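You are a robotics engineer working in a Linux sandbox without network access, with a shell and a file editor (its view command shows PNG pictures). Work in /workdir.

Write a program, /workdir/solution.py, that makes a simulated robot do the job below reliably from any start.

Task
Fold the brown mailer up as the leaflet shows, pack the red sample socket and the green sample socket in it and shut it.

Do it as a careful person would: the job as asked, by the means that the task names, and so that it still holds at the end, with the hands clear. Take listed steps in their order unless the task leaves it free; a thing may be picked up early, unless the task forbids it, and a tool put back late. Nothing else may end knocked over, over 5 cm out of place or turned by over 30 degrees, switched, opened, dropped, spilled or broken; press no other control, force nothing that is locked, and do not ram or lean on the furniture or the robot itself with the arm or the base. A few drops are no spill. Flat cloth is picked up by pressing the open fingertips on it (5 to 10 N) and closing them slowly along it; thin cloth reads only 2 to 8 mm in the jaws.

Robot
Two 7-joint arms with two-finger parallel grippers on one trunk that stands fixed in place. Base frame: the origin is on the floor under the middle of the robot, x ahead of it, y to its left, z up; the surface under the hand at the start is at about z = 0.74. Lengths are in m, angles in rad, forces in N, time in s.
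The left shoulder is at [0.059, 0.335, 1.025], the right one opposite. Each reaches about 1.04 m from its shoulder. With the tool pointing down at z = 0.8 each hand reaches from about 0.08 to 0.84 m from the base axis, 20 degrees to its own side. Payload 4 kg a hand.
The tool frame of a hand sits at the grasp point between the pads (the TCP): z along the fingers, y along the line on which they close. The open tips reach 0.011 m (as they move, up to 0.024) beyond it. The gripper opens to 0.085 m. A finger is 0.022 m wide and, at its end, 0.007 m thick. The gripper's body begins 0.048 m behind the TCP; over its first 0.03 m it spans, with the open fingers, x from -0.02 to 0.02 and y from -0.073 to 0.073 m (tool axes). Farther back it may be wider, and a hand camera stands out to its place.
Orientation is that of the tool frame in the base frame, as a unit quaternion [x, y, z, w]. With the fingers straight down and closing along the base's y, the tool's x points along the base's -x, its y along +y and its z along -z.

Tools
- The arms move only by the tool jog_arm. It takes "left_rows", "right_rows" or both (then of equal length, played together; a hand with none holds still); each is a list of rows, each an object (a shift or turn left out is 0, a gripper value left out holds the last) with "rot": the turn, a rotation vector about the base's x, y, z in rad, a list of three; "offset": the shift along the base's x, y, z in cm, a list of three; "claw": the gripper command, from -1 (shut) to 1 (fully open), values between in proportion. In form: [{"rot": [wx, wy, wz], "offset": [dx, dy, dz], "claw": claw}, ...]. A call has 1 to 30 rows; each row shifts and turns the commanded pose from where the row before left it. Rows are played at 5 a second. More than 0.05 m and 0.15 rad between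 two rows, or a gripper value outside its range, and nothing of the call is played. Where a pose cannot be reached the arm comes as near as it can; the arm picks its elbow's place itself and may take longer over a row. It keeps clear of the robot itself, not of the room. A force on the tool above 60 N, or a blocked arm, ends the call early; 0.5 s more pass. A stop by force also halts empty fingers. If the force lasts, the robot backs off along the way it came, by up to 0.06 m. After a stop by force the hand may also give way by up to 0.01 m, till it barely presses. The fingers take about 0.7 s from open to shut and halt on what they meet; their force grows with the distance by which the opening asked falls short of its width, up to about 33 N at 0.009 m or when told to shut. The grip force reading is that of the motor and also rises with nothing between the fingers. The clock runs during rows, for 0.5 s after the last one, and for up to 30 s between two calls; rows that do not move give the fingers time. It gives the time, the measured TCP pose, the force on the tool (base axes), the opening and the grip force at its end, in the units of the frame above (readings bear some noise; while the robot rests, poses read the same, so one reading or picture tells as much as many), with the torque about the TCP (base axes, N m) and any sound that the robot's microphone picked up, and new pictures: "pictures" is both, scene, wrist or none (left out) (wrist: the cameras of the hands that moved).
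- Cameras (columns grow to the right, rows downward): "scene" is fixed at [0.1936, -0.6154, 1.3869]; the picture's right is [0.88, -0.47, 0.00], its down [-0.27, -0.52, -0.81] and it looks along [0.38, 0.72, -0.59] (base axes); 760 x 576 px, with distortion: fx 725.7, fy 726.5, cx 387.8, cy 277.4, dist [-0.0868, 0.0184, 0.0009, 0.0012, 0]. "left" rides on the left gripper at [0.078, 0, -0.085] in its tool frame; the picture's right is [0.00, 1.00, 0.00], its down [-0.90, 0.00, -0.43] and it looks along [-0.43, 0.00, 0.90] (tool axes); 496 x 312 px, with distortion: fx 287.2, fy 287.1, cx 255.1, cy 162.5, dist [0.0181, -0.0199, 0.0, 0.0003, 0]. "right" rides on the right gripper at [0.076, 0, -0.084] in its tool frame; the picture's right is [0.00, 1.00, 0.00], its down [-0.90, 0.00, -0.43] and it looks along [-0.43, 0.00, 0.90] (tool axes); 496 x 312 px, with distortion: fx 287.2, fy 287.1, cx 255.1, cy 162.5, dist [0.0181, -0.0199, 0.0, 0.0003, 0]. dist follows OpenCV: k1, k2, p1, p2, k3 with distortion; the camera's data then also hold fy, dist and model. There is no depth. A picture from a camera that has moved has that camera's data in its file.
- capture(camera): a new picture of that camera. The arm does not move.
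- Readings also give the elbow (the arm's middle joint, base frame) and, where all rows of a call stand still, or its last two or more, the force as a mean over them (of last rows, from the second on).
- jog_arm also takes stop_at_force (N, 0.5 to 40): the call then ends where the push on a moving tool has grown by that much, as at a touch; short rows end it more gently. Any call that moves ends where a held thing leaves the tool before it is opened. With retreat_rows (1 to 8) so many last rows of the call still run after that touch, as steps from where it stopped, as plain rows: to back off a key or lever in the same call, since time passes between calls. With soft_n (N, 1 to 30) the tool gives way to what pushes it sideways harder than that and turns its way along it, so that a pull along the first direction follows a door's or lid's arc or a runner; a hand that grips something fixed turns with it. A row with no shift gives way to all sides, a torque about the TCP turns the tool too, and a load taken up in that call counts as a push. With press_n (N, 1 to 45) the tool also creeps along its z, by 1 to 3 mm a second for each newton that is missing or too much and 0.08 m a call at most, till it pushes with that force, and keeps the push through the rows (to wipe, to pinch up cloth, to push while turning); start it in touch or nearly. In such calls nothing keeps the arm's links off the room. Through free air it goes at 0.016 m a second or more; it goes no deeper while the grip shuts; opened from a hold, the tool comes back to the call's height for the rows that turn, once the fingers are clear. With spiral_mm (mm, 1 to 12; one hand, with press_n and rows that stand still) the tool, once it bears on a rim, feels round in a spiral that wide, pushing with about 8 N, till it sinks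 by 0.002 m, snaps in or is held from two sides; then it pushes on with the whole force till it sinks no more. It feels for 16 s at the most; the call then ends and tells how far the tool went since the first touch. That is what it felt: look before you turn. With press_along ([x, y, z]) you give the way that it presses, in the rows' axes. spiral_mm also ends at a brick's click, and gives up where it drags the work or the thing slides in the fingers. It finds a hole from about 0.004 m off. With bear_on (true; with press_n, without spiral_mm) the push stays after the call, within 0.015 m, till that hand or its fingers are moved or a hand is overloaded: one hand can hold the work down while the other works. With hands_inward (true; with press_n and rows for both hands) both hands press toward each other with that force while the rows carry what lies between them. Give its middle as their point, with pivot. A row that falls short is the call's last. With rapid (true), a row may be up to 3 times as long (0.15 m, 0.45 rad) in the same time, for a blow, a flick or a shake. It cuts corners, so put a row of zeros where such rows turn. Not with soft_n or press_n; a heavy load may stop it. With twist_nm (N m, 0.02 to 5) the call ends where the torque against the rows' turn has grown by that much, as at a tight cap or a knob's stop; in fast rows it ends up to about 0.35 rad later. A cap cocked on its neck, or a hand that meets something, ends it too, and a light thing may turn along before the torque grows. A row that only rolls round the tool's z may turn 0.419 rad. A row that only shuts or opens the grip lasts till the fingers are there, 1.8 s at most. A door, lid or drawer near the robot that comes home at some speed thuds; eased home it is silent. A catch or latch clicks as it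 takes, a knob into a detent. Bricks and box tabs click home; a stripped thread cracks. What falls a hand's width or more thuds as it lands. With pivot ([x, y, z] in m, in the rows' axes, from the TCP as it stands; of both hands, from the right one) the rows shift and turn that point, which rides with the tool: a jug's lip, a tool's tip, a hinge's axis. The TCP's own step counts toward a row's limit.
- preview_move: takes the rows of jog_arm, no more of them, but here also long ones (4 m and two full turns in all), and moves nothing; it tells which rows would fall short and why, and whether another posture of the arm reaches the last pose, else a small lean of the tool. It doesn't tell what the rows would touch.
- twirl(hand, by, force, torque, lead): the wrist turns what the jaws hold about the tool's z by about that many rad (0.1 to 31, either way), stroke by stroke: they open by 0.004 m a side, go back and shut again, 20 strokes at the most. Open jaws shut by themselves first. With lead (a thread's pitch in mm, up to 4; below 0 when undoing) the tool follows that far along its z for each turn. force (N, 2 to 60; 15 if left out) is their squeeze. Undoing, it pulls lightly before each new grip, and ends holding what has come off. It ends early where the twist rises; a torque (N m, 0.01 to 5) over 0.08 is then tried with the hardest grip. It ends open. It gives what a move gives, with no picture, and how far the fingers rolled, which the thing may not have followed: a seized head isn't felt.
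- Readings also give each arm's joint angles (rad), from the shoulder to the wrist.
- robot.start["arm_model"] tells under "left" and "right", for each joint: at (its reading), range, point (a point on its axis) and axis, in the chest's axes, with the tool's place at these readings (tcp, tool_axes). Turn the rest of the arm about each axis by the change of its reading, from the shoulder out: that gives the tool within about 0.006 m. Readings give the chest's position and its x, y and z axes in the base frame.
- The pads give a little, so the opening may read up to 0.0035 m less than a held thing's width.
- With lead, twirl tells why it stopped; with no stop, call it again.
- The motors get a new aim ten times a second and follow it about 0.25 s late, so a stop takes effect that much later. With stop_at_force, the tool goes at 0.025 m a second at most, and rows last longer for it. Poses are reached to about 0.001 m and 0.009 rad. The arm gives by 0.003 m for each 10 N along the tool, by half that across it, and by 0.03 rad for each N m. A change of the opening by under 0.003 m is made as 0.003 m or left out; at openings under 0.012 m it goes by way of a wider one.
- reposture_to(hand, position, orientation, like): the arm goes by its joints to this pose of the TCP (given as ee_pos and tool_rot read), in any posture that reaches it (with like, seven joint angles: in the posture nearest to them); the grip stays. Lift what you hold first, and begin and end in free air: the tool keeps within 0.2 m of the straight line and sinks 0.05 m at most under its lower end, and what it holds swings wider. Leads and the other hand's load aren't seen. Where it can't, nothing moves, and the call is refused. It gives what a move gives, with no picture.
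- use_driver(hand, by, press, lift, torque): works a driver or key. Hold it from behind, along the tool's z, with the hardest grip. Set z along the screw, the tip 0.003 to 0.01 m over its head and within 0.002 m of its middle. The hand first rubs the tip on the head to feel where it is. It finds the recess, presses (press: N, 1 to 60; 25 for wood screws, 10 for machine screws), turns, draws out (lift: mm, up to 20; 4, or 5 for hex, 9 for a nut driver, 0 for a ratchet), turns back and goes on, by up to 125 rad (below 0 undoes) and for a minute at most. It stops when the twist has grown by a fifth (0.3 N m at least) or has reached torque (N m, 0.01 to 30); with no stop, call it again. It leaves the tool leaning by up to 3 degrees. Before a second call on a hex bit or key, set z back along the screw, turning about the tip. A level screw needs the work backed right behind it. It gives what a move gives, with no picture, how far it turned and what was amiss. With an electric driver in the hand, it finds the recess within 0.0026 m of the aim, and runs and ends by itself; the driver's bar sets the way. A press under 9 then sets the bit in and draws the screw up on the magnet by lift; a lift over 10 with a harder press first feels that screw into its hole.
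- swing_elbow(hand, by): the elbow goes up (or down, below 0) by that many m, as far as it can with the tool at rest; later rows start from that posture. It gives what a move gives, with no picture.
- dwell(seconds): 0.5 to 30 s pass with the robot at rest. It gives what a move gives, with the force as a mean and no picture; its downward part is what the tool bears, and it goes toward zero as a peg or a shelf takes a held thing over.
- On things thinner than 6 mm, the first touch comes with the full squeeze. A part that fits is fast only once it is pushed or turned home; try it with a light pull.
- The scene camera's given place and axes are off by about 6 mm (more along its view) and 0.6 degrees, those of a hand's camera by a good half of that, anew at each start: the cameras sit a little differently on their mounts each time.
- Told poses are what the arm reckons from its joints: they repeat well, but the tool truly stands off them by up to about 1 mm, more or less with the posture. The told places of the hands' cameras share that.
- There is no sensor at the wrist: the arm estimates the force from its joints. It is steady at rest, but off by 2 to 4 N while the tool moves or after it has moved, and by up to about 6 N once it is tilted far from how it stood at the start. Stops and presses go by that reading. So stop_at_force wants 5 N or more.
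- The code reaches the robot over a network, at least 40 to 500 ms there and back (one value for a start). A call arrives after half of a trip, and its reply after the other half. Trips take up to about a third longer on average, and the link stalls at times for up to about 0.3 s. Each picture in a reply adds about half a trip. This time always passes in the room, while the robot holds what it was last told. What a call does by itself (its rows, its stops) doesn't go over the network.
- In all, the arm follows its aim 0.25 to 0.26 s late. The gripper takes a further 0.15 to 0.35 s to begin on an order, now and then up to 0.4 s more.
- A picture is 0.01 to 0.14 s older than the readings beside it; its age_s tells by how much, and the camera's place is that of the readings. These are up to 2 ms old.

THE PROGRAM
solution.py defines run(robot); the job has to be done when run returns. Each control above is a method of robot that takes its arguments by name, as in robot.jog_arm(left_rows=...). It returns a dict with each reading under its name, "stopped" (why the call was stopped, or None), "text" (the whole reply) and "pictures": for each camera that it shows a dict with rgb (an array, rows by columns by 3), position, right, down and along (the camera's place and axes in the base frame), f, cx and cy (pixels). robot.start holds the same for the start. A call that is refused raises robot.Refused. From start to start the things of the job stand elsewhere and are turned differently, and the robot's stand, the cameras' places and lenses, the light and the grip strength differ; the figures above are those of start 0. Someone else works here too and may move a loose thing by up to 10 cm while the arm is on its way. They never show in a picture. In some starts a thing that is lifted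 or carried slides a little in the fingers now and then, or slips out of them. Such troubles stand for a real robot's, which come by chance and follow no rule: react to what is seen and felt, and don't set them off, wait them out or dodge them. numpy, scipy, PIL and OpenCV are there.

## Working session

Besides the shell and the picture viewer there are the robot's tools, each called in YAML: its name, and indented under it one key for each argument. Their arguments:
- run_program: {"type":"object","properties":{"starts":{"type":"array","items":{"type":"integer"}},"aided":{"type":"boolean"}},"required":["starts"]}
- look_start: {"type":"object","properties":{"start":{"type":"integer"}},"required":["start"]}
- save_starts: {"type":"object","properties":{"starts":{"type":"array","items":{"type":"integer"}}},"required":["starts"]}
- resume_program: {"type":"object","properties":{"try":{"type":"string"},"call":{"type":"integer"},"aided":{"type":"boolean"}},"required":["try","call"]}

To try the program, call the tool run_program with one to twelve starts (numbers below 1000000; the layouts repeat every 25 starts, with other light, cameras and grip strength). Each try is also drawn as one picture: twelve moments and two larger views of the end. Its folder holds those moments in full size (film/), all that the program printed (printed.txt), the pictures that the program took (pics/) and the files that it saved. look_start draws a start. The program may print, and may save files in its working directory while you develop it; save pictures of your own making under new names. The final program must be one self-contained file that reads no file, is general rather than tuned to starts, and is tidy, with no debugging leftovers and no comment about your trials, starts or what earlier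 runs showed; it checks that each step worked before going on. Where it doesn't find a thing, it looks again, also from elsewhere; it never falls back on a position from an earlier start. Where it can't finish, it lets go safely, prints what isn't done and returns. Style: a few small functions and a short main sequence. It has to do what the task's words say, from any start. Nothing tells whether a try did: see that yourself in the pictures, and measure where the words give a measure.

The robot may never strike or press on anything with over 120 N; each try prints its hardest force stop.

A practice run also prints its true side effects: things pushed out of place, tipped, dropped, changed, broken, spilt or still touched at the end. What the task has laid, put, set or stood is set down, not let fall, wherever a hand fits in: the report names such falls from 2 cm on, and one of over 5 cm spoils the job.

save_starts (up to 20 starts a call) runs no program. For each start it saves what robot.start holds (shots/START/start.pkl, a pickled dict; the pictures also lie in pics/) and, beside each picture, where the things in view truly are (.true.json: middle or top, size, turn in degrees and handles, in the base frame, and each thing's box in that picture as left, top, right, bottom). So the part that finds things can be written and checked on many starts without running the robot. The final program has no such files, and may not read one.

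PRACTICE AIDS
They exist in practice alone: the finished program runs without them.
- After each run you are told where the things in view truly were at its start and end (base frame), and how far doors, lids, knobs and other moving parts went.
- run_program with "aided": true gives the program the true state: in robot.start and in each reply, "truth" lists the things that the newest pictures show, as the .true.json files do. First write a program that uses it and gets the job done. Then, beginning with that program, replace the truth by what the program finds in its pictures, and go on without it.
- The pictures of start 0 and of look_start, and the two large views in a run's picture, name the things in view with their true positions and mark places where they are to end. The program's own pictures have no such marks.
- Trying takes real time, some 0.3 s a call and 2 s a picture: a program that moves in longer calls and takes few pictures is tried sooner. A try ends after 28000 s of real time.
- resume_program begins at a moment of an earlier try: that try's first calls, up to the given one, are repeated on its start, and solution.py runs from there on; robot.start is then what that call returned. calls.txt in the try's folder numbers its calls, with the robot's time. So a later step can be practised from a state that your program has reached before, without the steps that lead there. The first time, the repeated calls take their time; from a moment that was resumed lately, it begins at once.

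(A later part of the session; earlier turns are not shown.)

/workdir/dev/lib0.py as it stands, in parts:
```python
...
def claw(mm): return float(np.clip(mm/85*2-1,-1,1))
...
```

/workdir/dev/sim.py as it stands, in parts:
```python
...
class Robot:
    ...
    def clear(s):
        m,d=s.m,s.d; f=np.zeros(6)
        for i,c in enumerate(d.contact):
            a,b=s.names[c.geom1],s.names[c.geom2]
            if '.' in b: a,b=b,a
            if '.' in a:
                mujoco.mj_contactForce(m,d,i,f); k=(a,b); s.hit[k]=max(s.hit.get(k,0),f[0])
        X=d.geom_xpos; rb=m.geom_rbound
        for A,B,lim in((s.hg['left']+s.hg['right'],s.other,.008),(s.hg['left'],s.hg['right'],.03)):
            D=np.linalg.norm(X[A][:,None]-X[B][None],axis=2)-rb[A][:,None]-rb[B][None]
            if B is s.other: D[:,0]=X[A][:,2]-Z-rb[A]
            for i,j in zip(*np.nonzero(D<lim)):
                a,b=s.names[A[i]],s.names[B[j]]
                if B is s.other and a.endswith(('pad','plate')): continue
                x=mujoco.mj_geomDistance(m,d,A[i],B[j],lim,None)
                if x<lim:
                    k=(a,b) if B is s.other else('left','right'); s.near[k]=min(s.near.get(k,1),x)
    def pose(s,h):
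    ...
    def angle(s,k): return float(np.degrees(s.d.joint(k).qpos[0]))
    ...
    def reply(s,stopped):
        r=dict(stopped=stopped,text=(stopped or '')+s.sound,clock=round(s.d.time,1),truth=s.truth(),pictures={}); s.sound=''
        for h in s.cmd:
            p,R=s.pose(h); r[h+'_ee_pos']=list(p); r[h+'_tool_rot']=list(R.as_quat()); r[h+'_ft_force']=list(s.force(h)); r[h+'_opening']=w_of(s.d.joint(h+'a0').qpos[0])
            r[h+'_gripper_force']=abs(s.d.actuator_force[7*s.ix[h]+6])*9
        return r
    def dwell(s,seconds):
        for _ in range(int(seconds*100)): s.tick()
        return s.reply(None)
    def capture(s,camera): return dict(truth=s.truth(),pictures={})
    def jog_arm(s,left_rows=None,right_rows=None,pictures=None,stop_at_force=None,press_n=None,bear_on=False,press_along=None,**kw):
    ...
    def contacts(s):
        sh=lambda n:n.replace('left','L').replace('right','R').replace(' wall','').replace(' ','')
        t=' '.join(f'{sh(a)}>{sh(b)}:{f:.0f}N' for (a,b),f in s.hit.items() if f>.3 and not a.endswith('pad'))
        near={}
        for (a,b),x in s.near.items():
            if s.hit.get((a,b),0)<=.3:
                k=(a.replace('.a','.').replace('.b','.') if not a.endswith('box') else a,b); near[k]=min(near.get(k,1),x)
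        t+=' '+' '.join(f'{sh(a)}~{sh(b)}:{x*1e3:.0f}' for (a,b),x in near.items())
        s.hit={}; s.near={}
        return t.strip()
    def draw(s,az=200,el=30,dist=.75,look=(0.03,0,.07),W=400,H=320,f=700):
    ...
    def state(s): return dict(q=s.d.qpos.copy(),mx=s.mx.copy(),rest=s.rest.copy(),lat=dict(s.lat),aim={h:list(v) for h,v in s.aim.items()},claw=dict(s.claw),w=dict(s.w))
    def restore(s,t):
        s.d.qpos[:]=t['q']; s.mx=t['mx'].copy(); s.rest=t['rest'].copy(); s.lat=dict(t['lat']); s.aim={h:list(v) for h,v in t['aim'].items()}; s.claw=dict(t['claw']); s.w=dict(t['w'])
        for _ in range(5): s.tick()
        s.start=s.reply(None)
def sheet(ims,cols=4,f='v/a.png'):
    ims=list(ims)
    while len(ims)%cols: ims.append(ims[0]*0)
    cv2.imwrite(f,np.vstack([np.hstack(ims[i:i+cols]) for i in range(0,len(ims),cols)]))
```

View /workdir/v/a.png

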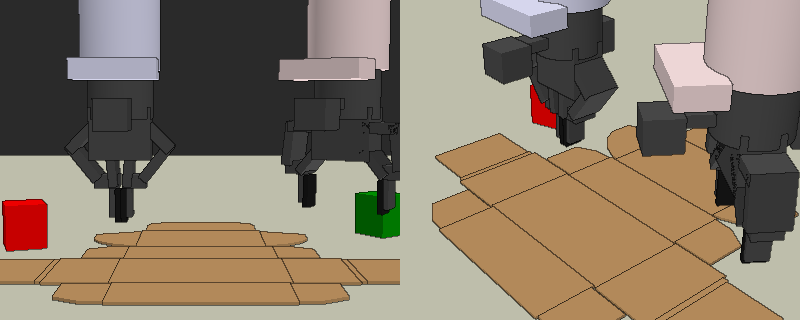

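```bash
cd /workdir
cat > dev/core.py <<'E'
import cv2
import numpy as np
from scipy.optimize import least_squares
from scipy.spatial.transform import Rotation

LEFT, RIGHT = 1, -1
NAME = {LEFT: "left", RIGHT: "right"}
FIELDS = ("x", "y", "z", "turn", "lean_x", "lean_y", "gap")
OPEN = 85.0


class Failed(Exception):
    """A step did not work."""


def sin(degrees):
    return np.sin(np.radians(degrees))


def cos(degrees):
    return np.cos(np.radians(degrees))


def spin(degrees):
    return Rotation.from_euler("z", degrees, degrees=True)


def attitude(turn, lean_x, lean_y):
    """Fingers down, the camera's side turned from x, the wrist leaning toward x and y."""
    lean = Rotation.from_rotvec([-lean_y, lean_x, 0], degrees=True)
    return lean * spin(turn) * Rotation.from_quat([1, 0, 0, 0])


def finger_length(gap):
    """How far the fingertips stand beyond the TCP at this opening."""
    return np.sqrt(57.5 ** 2 - (gap / 2 - 5.5) ** 2) - 33


def at(x=None, y=None, z=None, turn=None, lean_x=None, lean_y=None, gap=None, step=45):
    """A waypoint of the fingertips; what is left out stays. step is mm a row."""
    return np.array([x, y, z, turn, lean_x, lean_y, gap, step], float)


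def against(point, normal, turn, lean_x, lean_y, gap=0, step=12):
    """The waypoint at which the fingertips' corner touches a face at this point."""
    axes = attitude(turn, lean_x, lean_y).as_matrix()[:, :2]
    facing = np.asarray(normal, float) @ axes
    tip = point + axes @ (np.clip(3 * facing, -1, 1) * [11, gap / 2 + 6.6])
    return at(*tip, turn, lean_x, lean_y, gap, step)


class Hands:
    """Moves both hands in the mailer's frame, with y counted toward each hand's own side."""

    def __init__(self, robot):
        self.robot = robot
        self.state = dict(robot.start)
        self.origin = np.array([400.0, 0.0, 740.0])
        self.yaw = 0.0
        self.heard = ""
        self.gap = {side: self.opening(side) for side in NAME}
        self.aim = {side: self.measured(side) for side in NAME}
        self.heading = {side: 0.0 for side in NAME}

    def measured(self, side):
        return (np.array(self.state[NAME[side] + "_ee_pos"]) * 1000,
                Rotation.from_quat(self.state[NAME[side] + "_tool_rot"]))

    def opening(self, side):
        return self.state[NAME[side] + "_opening"] * 1000

    def force(self, side):
        return spin(-self.yaw).apply(self.state[NAME[side] + "_ft_force"]) * [1, side, 1]

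    def to_base(self, side, pose):
        x, y, z, turn, lean_x, lean_y, gap = pose
        tool = spin(self.yaw) * attitude(side * turn, lean_x, side * lean_y)
        tip = self.origin + spin(self.yaw).apply([x, side * y, z])
        return tip - tool.apply([0, 0, finger_length(gap)]), tool

    def from_base(self, side, tcp, tool, gap):
        x, y, z = spin(-self.yaw).apply(tcp + tool.apply([0, 0, finger_length(gap)]) - self.origin)
        tool = spin(-self.yaw) * tool
        up = tool.apply([0, 0, -1])
        lean_x, lean_y = np.degrees(up[:2] / np.sinc(np.arccos(np.clip(up[2], -1, 1)) / np.pi))
        turn = (attitude(0, lean_x, lean_y).inv() * tool).as_rotvec(degrees=True)[2]
        last = self.heading[side] - self.yaw
        turn = last + (-turn - last + 180) % 360 - 180
        return np.array([x, side * y, z, side * turn, lean_x, side * lean_y, gap])

    def tip(self, side):
        return self.from_base(side, *self.measured(side), self.opening(side))

    def rows(self, side, path):
        pose = self.from_base(side, *self.aim[side], self.gap[side])
        tcp, tool = self.aim[side]
        rows = []
        for waypoint in path:
            goal = np.where(np.isnan(waypoint[:7]), pose, waypoint[:7])
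            change = goal - pose
            swing = np.linalg.norm(change[4:6]) + abs(change[3])
            count = int(np.ceil(max(np.linalg.norm(change[:3]) / waypoint[7], swing / 8.3, abs(change[6]) / 20, 1)))
            for i in range(1, count + 1):
                next_tcp, next_tool = self.to_base(side, pose + change * i / count)
                rows.append({"offset": list((next_tcp - tcp) / 10),
                             "rot": list((next_tool * tool.inv()).as_rotvec()),
                             "claw": float(np.clip((pose[6] + change[6] * i / count) / OPEN * 2 - 1, -1, 1))})
                tcp, tool = next_tcp, next_tool
            pose = goal
        self.aim[side], self.gap[side] = (tcp, tool), pose[6]
        self.heading[side] = side * pose[3] + self.yaw
        return rows

    def note(self, reply):
        self.state.update(reply)
        self.heard += reply["text"]

    def move(self, paths, **options):
        """Plays each hand's waypoints together; tells why the move stopped early, if it did."""
        rows = {side: self.rows(side, path) for side, path in paths.items()}
        count = max(map(len, rows.values()))
        for first in range(0, count, 30):
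            batch = {NAME[side] + "_rows": (own + [{}] * count)[first:min(first + 30, count)]
                     for side, own in rows.items()}
            self.note(self.robot.jog_arm(**batch, **options))
            if self.state["stopped"]:
                self.settle(*paths)
                return self.state["stopped"]
        return None

    def settle(self, *sides):
        """Takes the measured pose of hands that are free as their aim."""
        for side in sides:
            self.aim[side] = self.measured(side)

    def wait(self, seconds):
        self.note(self.robot.dwell(seconds=seconds))
E
cat > dev/dbg.py <<'E'


# ---- development only ----
import pickle
np.set_printoptions(suppress=True, precision=1, linewidth=200)
LOG = open('log.txt', 'w'); KEEP = []; FILM = []; NCALL = [0]; VIEW = [(200, 30)]
def say(*a): print(*a, file=LOG, flush=True)
def truth(h, name):
    for t in h.state.get('truth', []):
        if t['name'] == name: return t
def true_frame(h):
    t = truth(h, 'brown mailer')
    if t: h.origin[:2] = np.array(t['centre'][:2]) * 1000; h.yaw = (t['yaw'] + 180) % 180 - 90
def short(n): return n.replace('left ', 'L').replace('right ', 'R').replace(' wall', '').replace('lid wing','wing').replace('front ear','fe').replace('back ear','be').replace('tuck ','').replace(' ', '')
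def show(h, tag, sides=(), snap=False):
    t = f"#{NCALL[0]} {tag} t={h.state['clock']:.0f}"
    for s in sides:
        t += f" {NAME[s][0]}({','.join('%.0f' % v for v in h.tip(s)[:3])}) F({','.join('%.0f' % v for v in h.force(s))})"
        if abs(h.opening(s) - h.gap[s]) > 2: t += f" o{h.opening(s):.1f}"
    for x in sorted(h.state.get('truth', []), key=lambda x: x['name']):
        n = x['name']
        if n == 'brown mailer':
            d = spin(-h.yaw).apply(np.array(x['centre']) * 1000 - h.origin)
            t += f" M({d[0]:.0f},{d[1]:.0f},{d[2]:.0f}|{(x['yaw'] + 180 - h.yaw) % 180 - 90:.0f},{x['tilt']})"
        elif n.startswith('brown mailer') and 'now' in x and abs(x['now'] - LAST.get(n, 0)) > 1.9:
            t += f" {short(n[13:])}={x['now']:.0f}"; LAST[n] = x['now']
    extra = [l for l in h.state['text'].split('\n') if l and not l.startswith(('clock', 'left_', 'right_', 'chest', 'left joints', 'right joints'))]
    t += ' ' + ' | '.join(extra)[:200]
    if hasattr(h.robot, 'contacts'):
        t += ' ' + h.robot.contacts()
        if snap: FILM.append(h.robot.draw(*VIEW[0])); cv2.putText(FILM[-1], tag, (4, 16), 0, .5, (0, 0, 255), 1)
    say(t)
LAST = {}
_move, _wait, _note = Hands.move, Hands.wait, Hands.note
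def note(h, reply):
    NCALL[0] += 1; _note(h, reply)
    if reply.get('pictures'): KEEP.append((NCALL[0], dict(h.state), h.origin.copy(), h.yaw))
def move(h, paths, **k):
    import sys; f = sys._getframe(1)
    r = _move(h, paths, **k); show(h, f'{f.f_code.co_name[:10]}', paths, True); return r
def wait(h, s): _wait(h, s); show(h, 'wait')
Hands.move, Hands.wait, Hands.note = move, wait, note
E
cat > dev/loc.py <<'E'
"""loc.py 'python statements' [from_state] [to_state] : runs steps in the replica"""
import sys,os; sys.path.insert(0,'/workdir/dev'); os.chdir('/workdir')
import sim
for f in('core','steps','dbg'): exec(open(f'dev/{f}.py').read())
LOG=sys.stdout
kw=eval(os.environ.get('KW','{}')); r=sim.Robot(**kw); h=Hands(r)
if len(sys.argv)>2 and sys.argv[2]!='-':
    st,hd=pickle.load(open(f'/tmp/st_{sys.argv[2]}.pkl','rb')); r.restore(st); h=Hands(r); h.heading=hd
    for s in NAME: h.aim[s]=(r.aim[NAME[s]][0]*1000,r.aim[NAME[s]][1]); h.gap[s]=r.claw[NAME[s]]*1000
    for t in r.truth():
        if 'now' in t: LAST[t['name']]=t['now']
else: h.heading={1:-180,-1:180}
def locate(h): true_frame(h)
locate(h)
try: exec(sys.argv[1])
finally:
    if len(sys.argv)>3: pickle.dump((r.state(),h.heading),open(f'/tmp/st_{sys.argv[3]}.pkl','wb'))
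    if FILM: sim.sheet(eval('FILM'+os.environ.get('SEL','[-12:]')))
E
cat > dev/steps.py <<'E'


# ---------------------------------------------------------------- folding

HALF_X, HALF_Y = 54.0, 93.3
PARK = at(-10, 230, 230)


def hold(hands, side, x, y, turn, lean_x, lean_y, gap, depth):
    """Waypoints that set the fingertips on the flat card and press it down."""
    touch = against(np.array([x, y, 3.0]), (0, 0, 1), turn, lean_x, lean_y, gap)
    return [at(touch[0], touch[1], touch[2] + 12), at(z=touch[2] - depth, step=8)]


def fold_front_wall(hands, side):
    def edge(angle, squeeze, lean):
        reach = 69 - squeeze
        return at(-HALF_X - 11 * cos(lean) - reach * cos(angle), 20, -0.5 + (reach + 5) * sin(angle) + 11 * sin(lean), lean_x=-lean, step=5)

    def face(angle):
        normal = np.array([-sin(angle), 0, -cos(angle)])
        point = np.array([-HALF_X - 57 * cos(angle), 20, 1.5 + 57 * sin(angle)]) + 1.5 * normal
        return against(point, normal, -180, -30, 0)

    hands.move({side: [at(-142, 20, 120, -180, -2, 0, 0), at(z=10)],
                -side: [at(20, 0, 120, 0, 35, 0, OPEN)] + hold(hands, -side, 10, 0, 0, 35, 0, OPEN, 11)})
    hands.move({side: [at(z=0, step=5), edge(0, 0, 2), edge(0, 9, 2)]})
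    hands.move({side: [edge(a, 11, 2) for a in (4, 10, 20, 30)] + [edge(45, 11, 15)]})
    hands.move({side: [face(a) for a in range(65, 141, 15)]})
    hands.wait(5)
    hands.move({side: [face(110), face(80), at(-85, z=95)]})
    hands.move({-side: [at(z=25, step=10)]})
E
python3 dev/loc.py "fold_front_wall(h,RIGHT)" - front
```

```text
#2 fold_front t=8 r(-142,20,10) F(0,-0,0) l(0,0,9) F(4,0,26) M(-0,0,1|0,0)  
#3 fold_front t=10 r(-134,20,0) F(-15,0,2) M(0,0,1|0,0)  
#4 fold_front t=13 r(-106,20,47) F(0,-0,0) M(2,0,1|0,0) front=18  
#5 fold_front t=16 r(-16,20,36) F(0,-0,0) M(1,0,1|0,0)  L~R:0
#6 wait t=21 M(1,0,1|0,0)  L~R:0
#7 fold_front t=22 r(-85,20,95) F(0,-0,0) M(1,0,1|0,0)  L~R:21
#8 fold_front t=24 l(1,0,25) F(0,0,0) M(1,0,1|0,0)  
```

View /workdir/v/a.png

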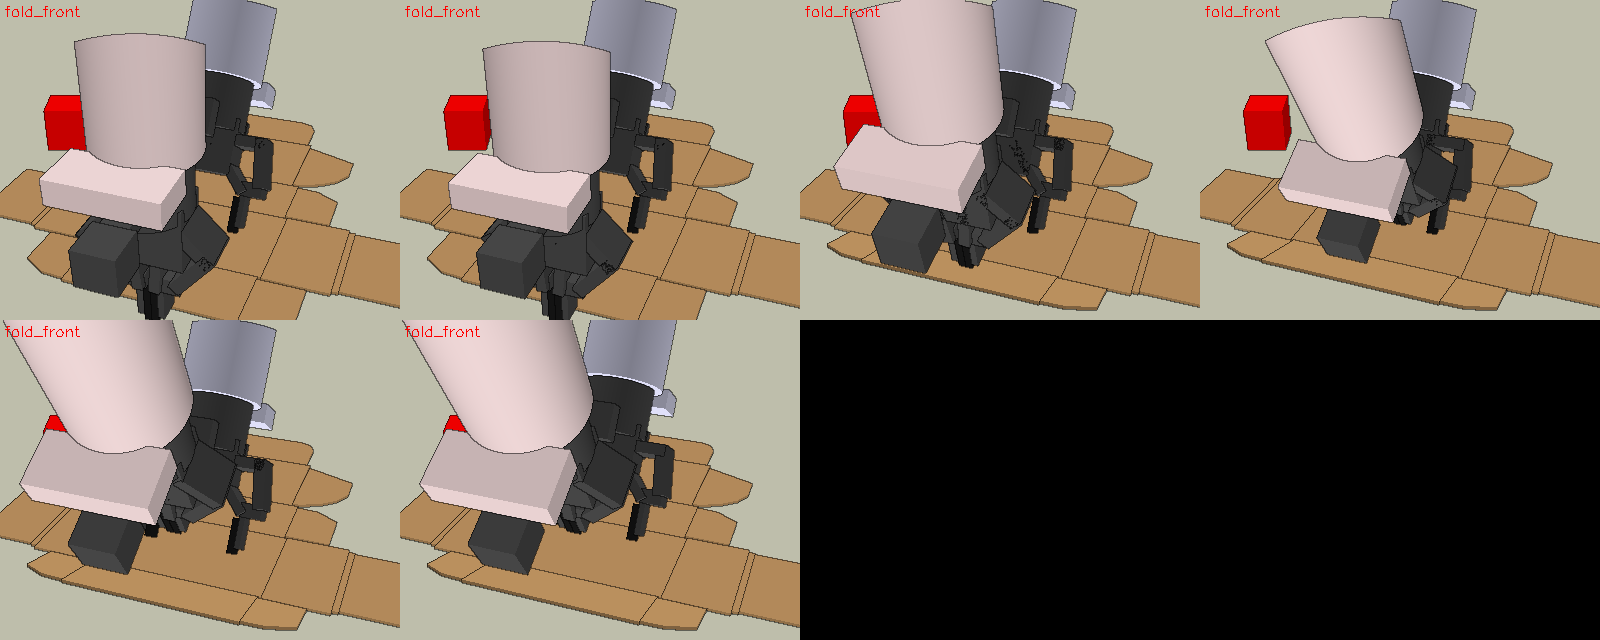

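```bash
cd /workdir; python3 - <<'E'
s=open('dev/sim.py').read()
s=s.replace("""                    k=(a,b) if B is s.other else('left','right'); s.near[k]=min(s.near.get(k,1),x)""","""                    if x==0: continue
                    k=(a,b) if B is s.other else('left','right')
                    if B is not s.other and x<s.near.get(k,1): s.pair=a[5:]+'/'+b[6:]
                    s.near[k]=min(s.near.get(k,1),x)""")
s=s.replace("""        s.hit={}; s.near={}
        return""","""        if ('left','right') in s.near: t+=' '+s.pair
        s.hit={}; s.near={}
        return""")
open('dev/sim.py','w').write(s)
E
cat > dev/steps.py <<'E'


# ---------------------------------------------------------------- folding

HALF_X, HALF_Y = 54.0, 93.3
PARK = at(-10, 230, 230)


def press_on(x, y, turn, lean_x, lean_y, gap, depth, top=3.0):
    """Waypoints that set the fingertips on a level face and press on it."""
    touch = against(np.array([x, y, top]), (0, 0, 1), turn, lean_x, lean_y, gap)
    return [at(touch[0], touch[1], touch[2] + 100, turn, lean_x, lean_y, gap),
            at(z=touch[2] + 8), at(z=touch[2] - depth, step=8)]


def wall_face(end, angle, reach, y, turn, lean_x, lean_y=0):
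    """The fingertips against the outside of the front (end -1) or back (end 1) wall at this angle."""
    normal = np.array([end * sin(angle), 0, -cos(angle)])
    point = np.array([end * (HALF_X + reach * cos(angle)), y, 1.5 + reach * sin(angle)])
    return against(point + 1.5 * normal, normal, turn, lean_x, lean_y)


def fold_front_wall(hands, side):
    def edge(angle, squeeze):
        reach = 69 - squeeze
        return at(-HALF_X - 11 - reach * cos(angle), 20, -0.5 + (reach + 5) * sin(angle), step=5)

    def face(angle, reach=57, lean=-30):
        return wall_face(-1, angle, reach, 20, -180, lean)

    hands.move({side: [at(-142, 20, 120, -180, -2, 0, 0), at(z=10)],
                -side: press_on(20, 0, 0, 38, 0, OPEN, 13)})
    hands.move({side: [at(z=0, step=5), edge(0, 0), edge(0, 9)]})
    hands.move({side: [edge(a, 11) for a in (4, 10, 20, 30, 42)]})
    hands.move({side: [at(-128, z=32), at(-140, z=12)]})
    hands.move({side: [face(6, 78, -18), face(8, 64, -18), face(20, 60)] + [face(a) for a in range(35, 141, 15)]})
    hands.wait(5)
    hands.move({side: [face(110), face(80), at(-90, z=100)]})
    hands.move({-side: [at(z=30, step=10)]})


def raise_back_wall(hands, side):
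    def edge(angle, squeeze, lean=2):
        reach = 236 - squeeze
        return at(HALF_X + 11 + reach * cos(angle), 0, -0.5 + (reach + 0) * sin(angle), lean_x=lean, step=10)

    hands.move({side: [at(-90, 150, 200), at(200, 150, 200, -90, 0, 0), at(309, 0, 120, -180, 2, 0, 0), at(z=10)],
                -side: [at(z=100)] + press_on(10, 20, -180, -8, 0, OPEN, 11)})
    hands.move({side: [at(z=0, step=5), edge(0, 0), edge(0, 4)]})
    hands.move({side: [edge(a, 5) for a in (2, 5, 10, 15)]})
    hands.move({side: [edge(a, 5) for a in (20, 25, 30)]})
    hands.move({side: [edge(a, 5) for a in (35, 40, 45)]})
E
SEL='[-4:]' python3 dev/loc.py "fold_front_wall(h,RIGHT); locate(h); raise_back_wall(h,RIGHT)" - front
```

```text
#2 fold_front t=8 r(-142,20,10) F(0,-0,0) l(11,0,10) F(5,0,30) M(-0,-0,1|0,0)  
#3 fold_front t=10 r(-134,20,0) F(-15,0,3) M(-0,-0,1|0,0)  
#4 fold_front t=13 r(-117,20,44) F(-16,1,7) M(1,-0,1|0,0) front=37  
#5 fold_front t=14 r(-140,20,12) F(0,-0,0) M(1,-0,1|0,0) front=15  
#6 fold_front t=18 r(-18,20,37) F(-4,0,3) M(1,-0,1|0,0) front=138  R.aplate>front:2N R.bplate>front:1N L~R:29 apad/bpad
#7 wait t=24 M(2,-0,1|0,0)  L~R:28 apad/bpad
#8 fold_front t=26 r(-90,20,100) F(0,-0,0) M(2,-0,1|0,0) front=81  
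#9 fold_front t=27 l(11,0,30) F(0,0,0) M(2,-0,1|0,0)  
#11 raise_back t=35 r(309,0,10) F(0,-0,0) l(15,20,4) F(-1,0,32) M(0,0,1|-0,0)  L~R:16 wrist/cam
#12 raise_back t=37 r(301,0,0) F(6,0,3) M(-0,0,1|-0,0)  
#13 raise_back t=39 r(292,0,59) F(7,1,1) M(-1,0,1|-0,0) back=7 lid=8 flap=4  
#14 raise_back t=41 r(268,1,115) F(4,1,1) M(-1,0,1|-0,0) back=18 lid=14 flap=6  
#15 raise_back t=44 r(228,0,163) F(0,-0,0) M(-1,0,1|-0,0) back=2 lid=-0 flap=-0  
```

```bash
cd /workdir; cat > dev/steps.py <<'E'


# ---------------------------------------------------------------- folding

X, Y, Z = np.eye(3)
HALF_X, HALF_Y = 54.0, 93.3
PARK = at(-10, 230, 230)


class Crease:
    """A panel that points along `flat` from a point on its crease and folds toward `toward`."""

    def __init__(self, point, flat, toward):
        self.point, self.flat, self.toward = np.array(point, float), flat, toward

    def along(self, angle):
        return self.flat * cos(angle) + self.toward * sin(angle)

    def face(self, angle, reach, turn, lean_x, lean_y, gap=0, step=14):
        """The fingertips against the panel's outside."""
        normal = self.along(angle - 90)
        return against(self.point + reach * self.along(angle) + 1.5 * normal, normal, turn, lean_x, lean_y, gap, step)

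    def edge(self, angle, reach, squeeze, turn):
        """The upright fingertips against the panel's cut edge."""
        corner = self.point + reach * self.along(angle) - squeeze * self.along(angle / 2) - 2 * Z
        return against(corner, self.flat, turn, 0, 0, step=6)


def press_on(x, y, turn, lean_x, lean_y, gap, depth, top=3.0):
    """Waypoints that set the fingertips on a level face and press on it."""
    touch = against(np.array([x, y, top]), Z, turn, lean_x, lean_y, gap)
    return [at(touch[0], touch[1], touch[2] + 100, turn, lean_x, lean_y, gap),
            at(z=touch[2] + 8), at(z=touch[2] - depth, step=8)]


def pry_up(hands, side, crease, reach, squeeze, angle, turn):
    """Drags a flat panel up by its cut edge and lets it spring back to a slant."""
    start = crease.edge(0, reach + 9, 0, turn)
    hands.move({side: [at(z=0, step=5), crease.edge(0, reach, 0, turn), crease.edge(0, reach, squeeze, turn)]})
    hands.move({side: [crease.edge(a, reach, squeeze, turn) for a in np.linspace(0, angle, 6)[1:]]})
    hands.move({side: [crease.edge(angle * 0.7, reach, -3, turn), crease.edge(angle * 0.4, reach, -12, turn)]})


def above(waypoint, height=110):
    return [at(*waypoint[:2], waypoint[2] + height, *waypoint[3:7]), at(z=waypoint[2] + 10)]


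def fold_front_wall(hands, side):
    wall = Crease((-HALF_X, 20, 1.5), -X, Z)
    hands.move({side: above(wall.edge(0, 78, 0, -180)), -side: press_on(20, 0, 0, 38, 0, OPEN, 13)})
    pry_up(hands, side, wall, 69, 9, 42, -180)
    hands.move({side: [wall.face(6, 80, -180, -18, 0), wall.face(8, 64, -180, -18, 0)]
                + [wall.face(a, 57, -180, -30, 0) for a in range(20, 141, 15)]})
    hands.wait(5)
    hands.move({side: [wall.face(a, 57, -180, -30, 0) for a in (110, 80)] + [at(-90, z=100)]})
    hands.move({-side: [at(z=30, step=10), at(z=110)]})


def fold_back_wall(hands, side):
    """`side` lifts by the root of its wing, the other hand holds."""
    wall = Crease((HALF_X, 96, 1.5), X, Z)

    def face(angle, reach=148):
        return wall.face(angle, reach, -90, np.interp(angle, [10, 50, 100, 140], [15, 32, 25, 0]), 12)

    hands.move({side: above(wall.edge(0, 175, 0, -90)), -side: press_on(15, -20, -180, -12, 0, OPEN, 11)})
    pry_up(hands, side, wall, 166, 6, 40, -90)
    hands.move({side: [face(5, 180), face(7, 158)] + [face(a) for a in range(20, 101, 16)]})
    hands.move({side: [face(a) for a in (80, 60, 45)]})
    hands.move({-side: [at(z=100, step=25)] + press_on(0, 195, -90, 0, 15, 60, 11)})
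    hands.move({side: [face(a) for a in range(53, 144, 15)]})
    hands.wait(5)
    hands.move({side: [face(a) for a in (120, 100, 75)] + [at(110, 200, 220)]})
    hands.move({-side: [at(z=30, step=10), at(z=110)]})


def fold_ears(hands, side):
    hands.move({side: [at(60, 200, 150, -180, 0, 50, 0)], -side: press_on(-5, 35, -180, -10, 0, OPEN, 11)})
    for end in (1, -1):
        ear = Crease((end * 58, 90, 30), Y, -end * X)

        def face(angle, reach=38):
            return ear.face(angle, reach, -180, np.interp(angle, [0, 60, 140], [0, 0, -12]), 50)

        hands.move({side: [at(end * 85, 175, 45), face(-15, 44)]})
        hands.move({side: [face(a) for a in range(0, 146, 18)]})
        hands.wait(5)
        hands.move({side: [face(a) for a in (120, 95, 70)] + [at(y=175, z=45)]})
E
SEL='[-12:]' python3 dev/loc.py "fold_front_wall(h,RIGHT); locate(h); fold_back_wall(h,LEFT); locate(h); fold_ears(h,LEFT)" - e1
```

```text
#2 fold_front t=8 r(-143,20,10) F(0,-0,0) l(11,0,10) F(5,0,30) M(-0,-0,1|0,0)  
#3 pry_up t=10 r(-134,20,0) F(-15,0,2) M(-0,-0,1|0,0)  
#4 pry_up t=12 r(-117,20,45) F(-16,0,8) M(1,-0,1|0,0) front=39  
#5 pry_up t=14 r(-143,20,21) F(0,-0,0) M(1,-0,1|0,0) front=17  
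#6 fold_front t=20 r(-18,20,37) F(-4,0,3) M(1,-0,1|0,0) front=139  R.aplate>front:1N R.bplate>front:1N L~R:29 apad/bpad
#7 wait t=24 M(1,-0,1|0,0)  L~R:28 apad/bpad
#8 fold_front t=27 r(-90,20,100) F(0,-0,0) M(1,-0,1|0,0) front=81  
#9 fold_front t=28 l(11,0,110) F(0,0,0) M(1,-0,1|0,0)  
#10 fold_back_ t=33 l(236,96,9) F(0,0,0) r(22,-20,5) F(-1,0,32) o87.4 M(0,-0,1|-0,0)  L~R:15 acoupler/box
#11 pry_up t=34 l(226,96,0) F(8,1,2) M(0,-0,1|0,0)  
#12 pry_up t=39 l(182,96,104) F(0,0,0) M(-1,-0,1|0,0) back=5  
#13 pry_up t=42 l(232,96,47) F(0,0,0) M(-1,-0,1|0,0)  
#14 fold_back_ t=47 l(36,93,145) F(0,0,0) M(-0,-0,1|0,0)  L~R:29 aplate/wrist
#15 fold_back_ t=50 l(165,99,101) F(0,0,0) M(-0,-0,1|0,0)  L~R:30 aplate/wrist
#16 fold_back_ t=56 r(-0,186,5) F(5,1,15) M(-1,-0,2|0,0)  
#17 fold_back_ t=60 l(-57,91,93) F(0,0,0) M(-1,1,1|0,0)  
#18 wait t=65 M(-2,1,2|1,0)  
#19 fold_back_ t=69 l(110,200,220) F(0,0,0) M(-2,1,2|1,0)  
#20 fold_back_ t=71 r(-0,187,110) F(0,-0,0) M(-2,1,6|1,5)  
#21 fold_ears t=75 l(60,200,150) F(0,0,0) r(1,35,5) F(-2,0,32) M(-0,-0,1|0,0)  
#22 fold_ears t=77 l(82,130,33) F(0,0,0) M(-0,-0,1|0,0)  L.coupler~red:6 L.palm~red:8 L.driver~red:8
#23 fold_ears t=80 l(24,63,23) F(0,0,0) M(-0,-0,1|0,0)  L~R:24 bplate/aknuckle
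#24 wait t=85 M(-0,-0,1|0,0)  L~R:24 bplate/aknuckle
#25 fold_ears t=87 l(34,175,45) F(0,0,0) M(-0,-0,1|0,0)  L~R:24 bplate/aknuckle
#26 fold_ears t=89 l(-82,130,33) F(0,0,0) M(-0,-0,1|0,0)  
#27 fold_ears t=92 l(-22,78,25) F(-3,24,2) o-3.2 M(14,-23,1|-8,0) front=92 Lfe=77  L.bplate>Lfrontear:0N R.acoupler>front:7N R.link~front:0 R.coupler~Rfrontear:3 R.palm~front:0 R.coupler~front:6
#28 wait t=97 M(13,-25,1|-8,0)  R.palm~front:6 R.link~front:6 R.coupler~front:1
#29 fold_ears t=99 l(-34,175,45) F(0,0,0) M(13,-24,1|-8,0) front=81 Lfe=45  R.palm~front:6 R.link~front:6 R.coupler~front:1
```

```bash
cd /workdir; python3 - <<'E'
s=open('dev/core.py').read()
s=s.replace("""        self.heading = {side: 0.0 for side in NAME}""","""        self.heading = {side: -side * np.degrees(self.state[NAME[side] + "_joint angles"][6]) for side in NAME}""")
open('dev/core.py','w').write(s)
s=open('dev/sim.py').read()
s=s.replace("""            r[h+'_gripper_force']""","""            r[h+'_joint angles']=[0,0,0,0,0,0,2.7]
            r[h+'_gripper_force']""")
open('dev/sim.py','w').write(s)
E
cat > dev/mk.sh <<'E'
#!/bin/bash
# mk.sh 'statements' -> solution.py (development build, aided)
cd /workdir
{ cat dev/core.py dev/steps.py dev/dbg.py; cat <<F
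def locate(h): true_frame(h)
def snap(h,*cams):
    for c in cams: h.note(h.robot.capture(camera=c))
def run(robot):
    h=Hands(robot); locate(h)
    try: exec('''$1''',dict(globals(),h=h))
    finally: pickle.dump(KEEP,open('keep.pkl','wb'))
F
} > solution.py
E
chmod +x dev/mk.sh; cat > dev/lg.sh <<'E'
cut -c1-${1:-200} $(ls -d /workdir/runs/* | tail -1)/log.txt
E
dev/mk.sh 'fold_front_wall(h,RIGHT); locate(h); fold_back_wall(h,LEFT); snap(h,"scene")'
```

```text
(no output)
```

run_program:
  starts: [0]
  aided: true

```text
start 0: the program crashed; ended at 8 s after 3 calls; force stops 0; side effects: sample box is still touched; picture: runs/016_start0/film.png
truly, at the start (base frame, m): brown mailer middle [0.39, 0.028, 0.741], turned -89.0 degrees; red sample socket middle [0.523, 0.255, 0.768], turned -69.0 degrees; brown mailer inside top [0.394, 0.028, 0.743], turned -89.0 degrees; green sample socket middle [0.615, -0.22, 0.768], turned -145.0 degrees; socket lid middle [0.526, 0.257, 0.794], turned to -0.0 degrees (shut 0.0, open 115.0); brown mailer left back ear middle [0.475, 0.143, 0.741], turned to 0.0 degrees (shut 90.0, open 0.0); brown mailer left inner wall middle [0.387, 0.231, 0.741], turned to 0.0 degrees (shut 90.0, open 0.0); brown mailer left wall top middle [0.387, 0.193, 0.741], turned to 0.0 degrees (shut 90.0, open 0.0); brown mailer left lid wing middle [0.564, 0.138, 0.741], turned to 0.0 degrees (shut 90.0, open 0.0); brown mailer left outer wall middle [0.388, 0.156, 0.741], turned to -0.0 degrees (shut 90.0, open 0.0); yellow plug middle [0.444, 0.392, 0.746], turned 90.0 degrees; brown mailer right wall top middle [0.393, -0.138, 0.741], turned to 0.0 degrees (shut 90.0, open 0.0); brown mailer right inner wall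 middle [0.393, -0.175, 0.741], turned to 0.0 degrees (shut 90.0, open 0.0); brown mailer right outer wall middle [0.392, -0.1, 0.741], turned to -0.0 degrees (shut 90.0, open 0.0); brown mailer right back ear middle [0.479, -0.085, 0.741], turned to 0.0 degrees (shut 90.0, open 0.0); green plug middle [0.392, 0.392, 0.746], turned 90.0 degrees
truly, at the end (base frame, m): brown mailer middle [0.39, 0.028, 0.741], turned -89.0 degrees; red sample socket middle [0.523, 0.255, 0.768], turned -69.0 degrees; brown mailer inside top [0.394, 0.028, 0.743], turned -89.0 degrees; green sample socket middle [0.615, -0.22, 0.768], turned -145.0 degrees; brown mailer front wall middle [0.302, 0.026, 0.741], turned to 0.0 degrees (shut 90.0, open 0.0); brown mailer back wall middle [0.479, 0.029, 0.741], turned to 0.0 degrees (shut 90.0, open 0.0); brown mailer right front ear middle [0.305, -0.088, 0.741], turned to 0.0 degrees (shut 90.0, open 0.0); brown mailer right outer wall middle [0.392, -0.1, 0.741], turned to 0.0 degrees (shut 90.0, open 0.0); brown mailer left outer wall middle [0.388, 0.156, 0.741], turned to 0.0 degrees (shut 90.0, open 0.0); brown mailer right back ear middle [0.479, -0.085, 0.741], turned to 0.0 degrees (shut 90.0, open 0.0); brown mailer left back ear middle [0.475, 0.143, 0.741], turned to 0.0 degrees (shut 90.0, open 0.0); brown mailer left front ear middle [0.301, 0.14, 0.741], turned to 0.0 degrees (shut 90.0, open 0.0); brown mailer lid middle [0.566, 0.03, 0.742], turned to -0.0 degrees (shut 90.0, open 0.0); brown mailer right wall top middle [0.393, -0.138, 0.742], turned to -0.0 degrees (shut 90.0, open 0.0); brown mailer left wall top middle [0.387, 0.193, 0.742], turned to -0.0 degrees (shut 90.0, open 0.0); brown mailer right lid wing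 middle [0.567, -0.077, 0.742], turned to -0.0 degrees (shut 90.0, open 0.0)
truly, parts that move: socket lid turns from 0 (shut) to 115 (open) degrees: -0 at the start, -0 to -0 on the way, -0 at the end; brown mailer left back ear turns from 90 (shut) to 0 (open) degrees: 0 at the start, 0 to 0 on the way, 0 at the end; brown mailer left inner wall turns from 90 (shut) to 0 (open) degrees: 0 at the start, 0 to 0 on the way, 0 at the end; brown mailer left wall top turns from 90 (shut) to 0 (open) degrees: 0 at the start, 0 to 0 on the way, -0 at the end; brown mailer left lid wing turns from 90 (shut) to 0 (open) degrees: 0 at the start, 0 to 0 on the way, 0 at the end; brown mailer left outer wall turns from 90 (shut) to 0 (open) degrees: -0 at the start, -0 to -0 on the way, 0 at the end; brown mailer right wall top turns from 90 (shut) to 0 (open) degrees: 0 at the start, 0 to 0 on the way, -0 at the end; brown mailer right inner wall turns from 90 (shut) to 0 (open) degrees: 0 at the start, 0 to 0 on the way, 0 at the end
Traceback (most recent call last):
  File "solution.py", line 274, in run
    try: exec('''fold_front_wall(h,RIGHT); locate(h); fold_back_wall(h,LEFT); snap(h,"scene")''',dict(globals(),h=h))
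         ~~~~^^^^^^^^^^^^^^^^^^^^^^^^^^^^^^^^^^^^^^^^^^^^^^^^^^^^^^^^^^^^^^^^^^^^^^^^^^^^^^^^^^^^^^^^^^^^^^^^^^^^^^^^
  File "<string>", line 1, in <module>
  File "solution.py", line 188, in fold_front_wall
    hands.move({side: above(wall.edge(0, 78, 0, -180)), -side: press_on(20, 0, 0, 38, 0, OPEN, 13)})
    ~~~~~~~~~~^^^^^^^^^^^^^^^^^^^^^^^^^^^^^^^^^^^^^^^^^^^^^^^^^^^^^^^^^^^^^^^^^^^^^^^^^^^^^^^^^^^^^^
  File "solution.py", line 266, in move
    r = _move(h, paths, **k); show(h, f'{f.f_code.co_name[:10]}', paths, True); return r
                              ~~~~^^^^^^^^^^^^^^^^^^^^^^^^^^^^^^^^^^^^^^^^^^^^
  File "solution.py", line 256, in show
    t += ' ' + h.robot.contacts()
               ~~~~~~~~~~~~~~~~^^
Refused: no such method
```

```bash
cd /workdir; dev/lg.sh 260
```

```text
(no output)
```

```bash
cd /workdir; sed -i "s/if hasattr(h.robot, 'contacts'):/if 'sim' in globals():/" dev/dbg.py; dev/mk.sh 'fold_front_wall(h,RIGHT); locate(h); fold_back_wall(h,LEFT); snap(h,"scene")'
```

```text
(no output)
```

run_program:
  starts: [0]
  aided: true

```text
start 0: the program ran to its end; ended at 72 s after 21 calls; force stops 0; side effects: none; picture: runs/017_start0/film.png
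truly, at the start (base frame, m): brown mailer middle [0.39, 0.028, 0.741], turned -89.0 degrees; red sample socket middle [0.523, 0.255, 0.768], turned -69.0 degrees; brown mailer inside top [0.394, 0.028, 0.743], turned -89.0 degrees; green sample socket middle [0.615, -0.22, 0.768], turned -145.0 degrees; socket lid middle [0.526, 0.257, 0.794], turned to -0.0 degrees (shut 0.0, open 115.0); brown mailer left back ear middle [0.475, 0.143, 0.741], turned to 0.0 degrees (shut 90.0, open 0.0); brown mailer left inner wall middle [0.387, 0.231, 0.741], turned to 0.0 degrees (shut 90.0, open 0.0); brown mailer left wall top middle [0.387, 0.193, 0.741], turned to 0.0 degrees (shut 90.0, open 0.0); brown mailer left lid wing middle [0.564, 0.138, 0.741], turned to 0.0 degrees (shut 90.0, open 0.0); brown mailer left outer wall middle [0.388, 0.156, 0.741], turned to -0.0 degrees (shut 90.0, open 0.0); yellow plug middle [0.444, 0.392, 0.746], turned 90.0 degrees; brown mailer right wall top middle [0.393, -0.138, 0.741], turned to 0.0 degrees (shut 90.0, open 0.0); brown mailer right inner wall middle [0.393, -0.175, 0.741], turned to 0.0 degrees (shut 90.0, open 0.0); brown mailer right outer wall middle [0.392, -0.1, 0.741], turned to -0.0 degrees (shut 90.0, open 0.0); brown mailer right back ear middle [0.479, -0.085, 0.741], turned to 0.0 degrees (shut 90.0, open 0.0); green plug middle [0.392, 0.392, 0.746], turned 90.0 degrees
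truly, at the end (base frame, m): brown mailer middle [0.393, 0.027, 0.744], turned -88.0 degrees; red sample socket middle [0.523, 0.255, 0.768], turned -69.0 degrees; brown mailer inside top [0.397, 0.027, 0.745], turned -88.0 degrees; green sample socket middle [0.615, -0.22, 0.768], turned -145.0 degrees; brown mailer right inner wall middle [0.399, -0.176, 0.744], turned to 0.4 degrees (shut 90.0, open 0.0); brown mailer right wall top middle [0.398, -0.139, 0.744], turned to -0.4 degrees (shut 90.0, open 0.0); brown mailer right outer wall middle [0.397, -0.101, 0.744], turned to 0.0 degrees (shut 90.0, open 0.0); brown mailer right front ear middle [0.337, -0.088, 0.778], turned to -1.0 degrees (shut 90.0, open 0.0); brown mailer right back ear middle [0.483, -0.084, 0.742], turned to 0.3 degrees (shut 90.0, open 0.0); socket lid middle [0.526, 0.257, 0.794], turned to -0.0 degrees (shut 0.0, open 115.0); caged glass middle [0.463, -0.345, 0.794], turned 0.0 degrees; brown mailer right lid wing middle [0.571, -0.076, 0.742], turned to 0.1 degrees (shut 90.0, open 0.0); brown mailer front wall middle [0.334, 0.026, 0.78], turned to 78.9 degrees (shut 90.0, open 0.0); brown mailer back wall middle [0.482, 0.03, 0.742], turned to 2.9 degrees (shut 90.0, open 0.0); socket lid middle [0.617, -0.224, 0.794], turned to -0.0 degrees (shut 0.0, open 115.0); brown mailer left back ear middle [0.477, 0.143, 0.742], turned to 0.2 degrees (shut 90.0, open 0.0)
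truly, parts that move: socket lid turns from 0 (shut) to 115 (open) degrees: -0 at the start, -0 to -0 on the way, -0 at the end; brown mailer left back ear turns from 90 (shut) to 0 (open) degrees: 0 at the start, 0 to 0.3 on the way, 0.2 at the end; brown mailer left inner wall turns from 90 (shut) to 0 (open) degrees: 0 at the start, -0.1 to 0 on the way, -0.1 at the end; brown mailer left wall top turns from 90 (shut) to 0 (open) degrees: 0 at the start, -0.1 to 0 on the way, -0.1 at the end; brown mailer left lid wing turns from 90 (shut) to 0 (open) degrees: 0 at the start, 0 to 1 on the way, 0.9 at the end; brown mailer left outer wall turns from 90 (shut) to 0 (open) degrees: -0 at the start, -0 to 0.5 on the way, 0.1 at the end; brown mailer right wall top turns from 90 (shut) to 0 (open) degrees: 0 at the start, -0.4 to 0 on the way, -0.4 at the end; brown mailer right inner wall turns from 90 (shut) to 0 (open) degrees: 0 at the start, 0 to 0.5 on the way, 0.4 at the end
```

```bash
cd /workdir; dev/lg.sh 260
```

```text
#2 fold_front t=8 r(-144,20,10) F(0,-1,-0) l(11,-2,9) F(-4,5,25) M(0,0,1|0,0) 
#3 pry_up t=10 r(-131,21,-0) F(-7,1,3) M(3,-1,1|0,0) 
#4 pry_up t=12 r(-115,22,43) F(-10,1,4) M(4,-1,1|0,0) front=39 
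#5 pry_up t=14 r(-143,21,21) F(1,-2,1) M(4,-1,1|0,0) front=14 
#6 fold_front t=20 r(-18,21,37) F(-6,-1,3) M(4,-1,1|0,0) front=136 Lfe=-2 Rfe=-2 
#7 wait t=25 M(4,-1,1|0,0) 
#8 fold_front t=27 r(-90,21,101) F(-0,-1,0) M(4,-1,1|0,0) front=79 
#9 fold_front t=29 l(11,-1,110) F(-1,-1,-2) M(3,-1,2|0,0) 
#10 fold_back_ t=34 l(235,95,10) F(0,-2,1) r(23,-19,5) F(-3,4,23) M(0,0,1|0,0) 
#11 pry_up t=35 l(226,95,2) F(7,-1,1) M(0,0,1|0,0) 
#12 pry_up t=40 l(181,95,105) F(0,-0,-1) M(0,0,1|1,0) back=3 
#13 pry_up t=43 l(230,96,47) F(-1,-2,-0) M(0,0,1|1,0) 
#14 fold_back_ t=48 l(35,93,145) F(1,0,0) M(0,0,1|1,0) 
#15 fold_back_ t=51 l(164,99,101) F(-1,-1,-1) M(0,0,1|1,0) 
#16 fold_back_ t=56 r(1,188,5) F(-3,0,27) M(0,0,2|1,0) 
#17 fold_back_ t=61 l(-58,91,93) F(0,-1,-1) M(0,0,2|1,0) 
#18 wait t=67 M(0,0,2|1,0) 
#19 fold_back_ t=71 l(109,201,220) F(0,0,-2) M(0,0,2|1,0) 
#20 fold_back_ t=72 r(0,188,24) F(-0,-0,0) M(0,0,4|1,2) stopped in row 4 (right hand): the held thing left the tool; the commanded pose is now the measured one
```

```bash
cd /workdir
python3 dev/loc.py "fold_front_wall(h,RIGHT)" - front >/dev/null
cat > /tmp/a.txt <<'E'
side=LEFT; wall = Crease((HALF_X, 96, 1.5), X, Z)
h.move({side: above(wall.edge(0, 175, 0, -90)), -side: press_on(15, -20, -180, -12, 0, OPEN, 11)})
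h.move({side: [at(z=0, step=5), wall.edge(0, 166, 0, -90), wall.edge(0, 166, 6, -90)]})
for a in range(4,41,4): h.move({side:[wall.edge(a,166,6,-90)]})
E
python3 dev/loc.py "$(cat /tmp/a.txt)" front
```

```text
#1 <module> t=5 l(236,96,9) F(0,0,0) r(22,-20,5) F(-1,0,32) o87.4 M(0,-0,1|-0,0)  L~R:14 acoupler/box
#2 <module> t=6 l(226,96,0) F(8,1,2) M(0,-0,1|0,0)  
#3 <module> t=7 l(225,97,11) F(8,2,-0) M(-0,-0,1|0,0) back=3 lid=2  
#4 <module> t=8 l(224,97,22) F(7,2,0) M(-0,-0,1|0,0) back=5 lid=4  
#5 <module> t=9 l(221,97,33) F(7,2,0) M(-1,-0,1|0,0) back=8 lid=6  
#6 <module> t=10 l(218,97,45) F(7,2,0) M(-1,-0,1|0,0) back=10 lid=8  
#7 <module> t=11 l(211,96,55) F(0,0,0) M(-1,-0,1|0,0) back=0 lid=-0  
#8 <module> t=12 l(206,96,66) F(0,0,0) M(-1,-0,1|0,0)  
#9 <module> t=13 l(201,96,76) F(0,0,0) M(-1,-0,1|0,0)  
#10 <module> t=14 l(196,96,86) F(0,0,0) M(-1,-0,1|0,0)  
#11 <module> t=15 l(189,96,95) F(0,0,0) M(-1,-0,1|0,0)  
#12 <module> t=16 l(182,96,104) F(0,0,0) M(-1,-0,1|0,0)  
```

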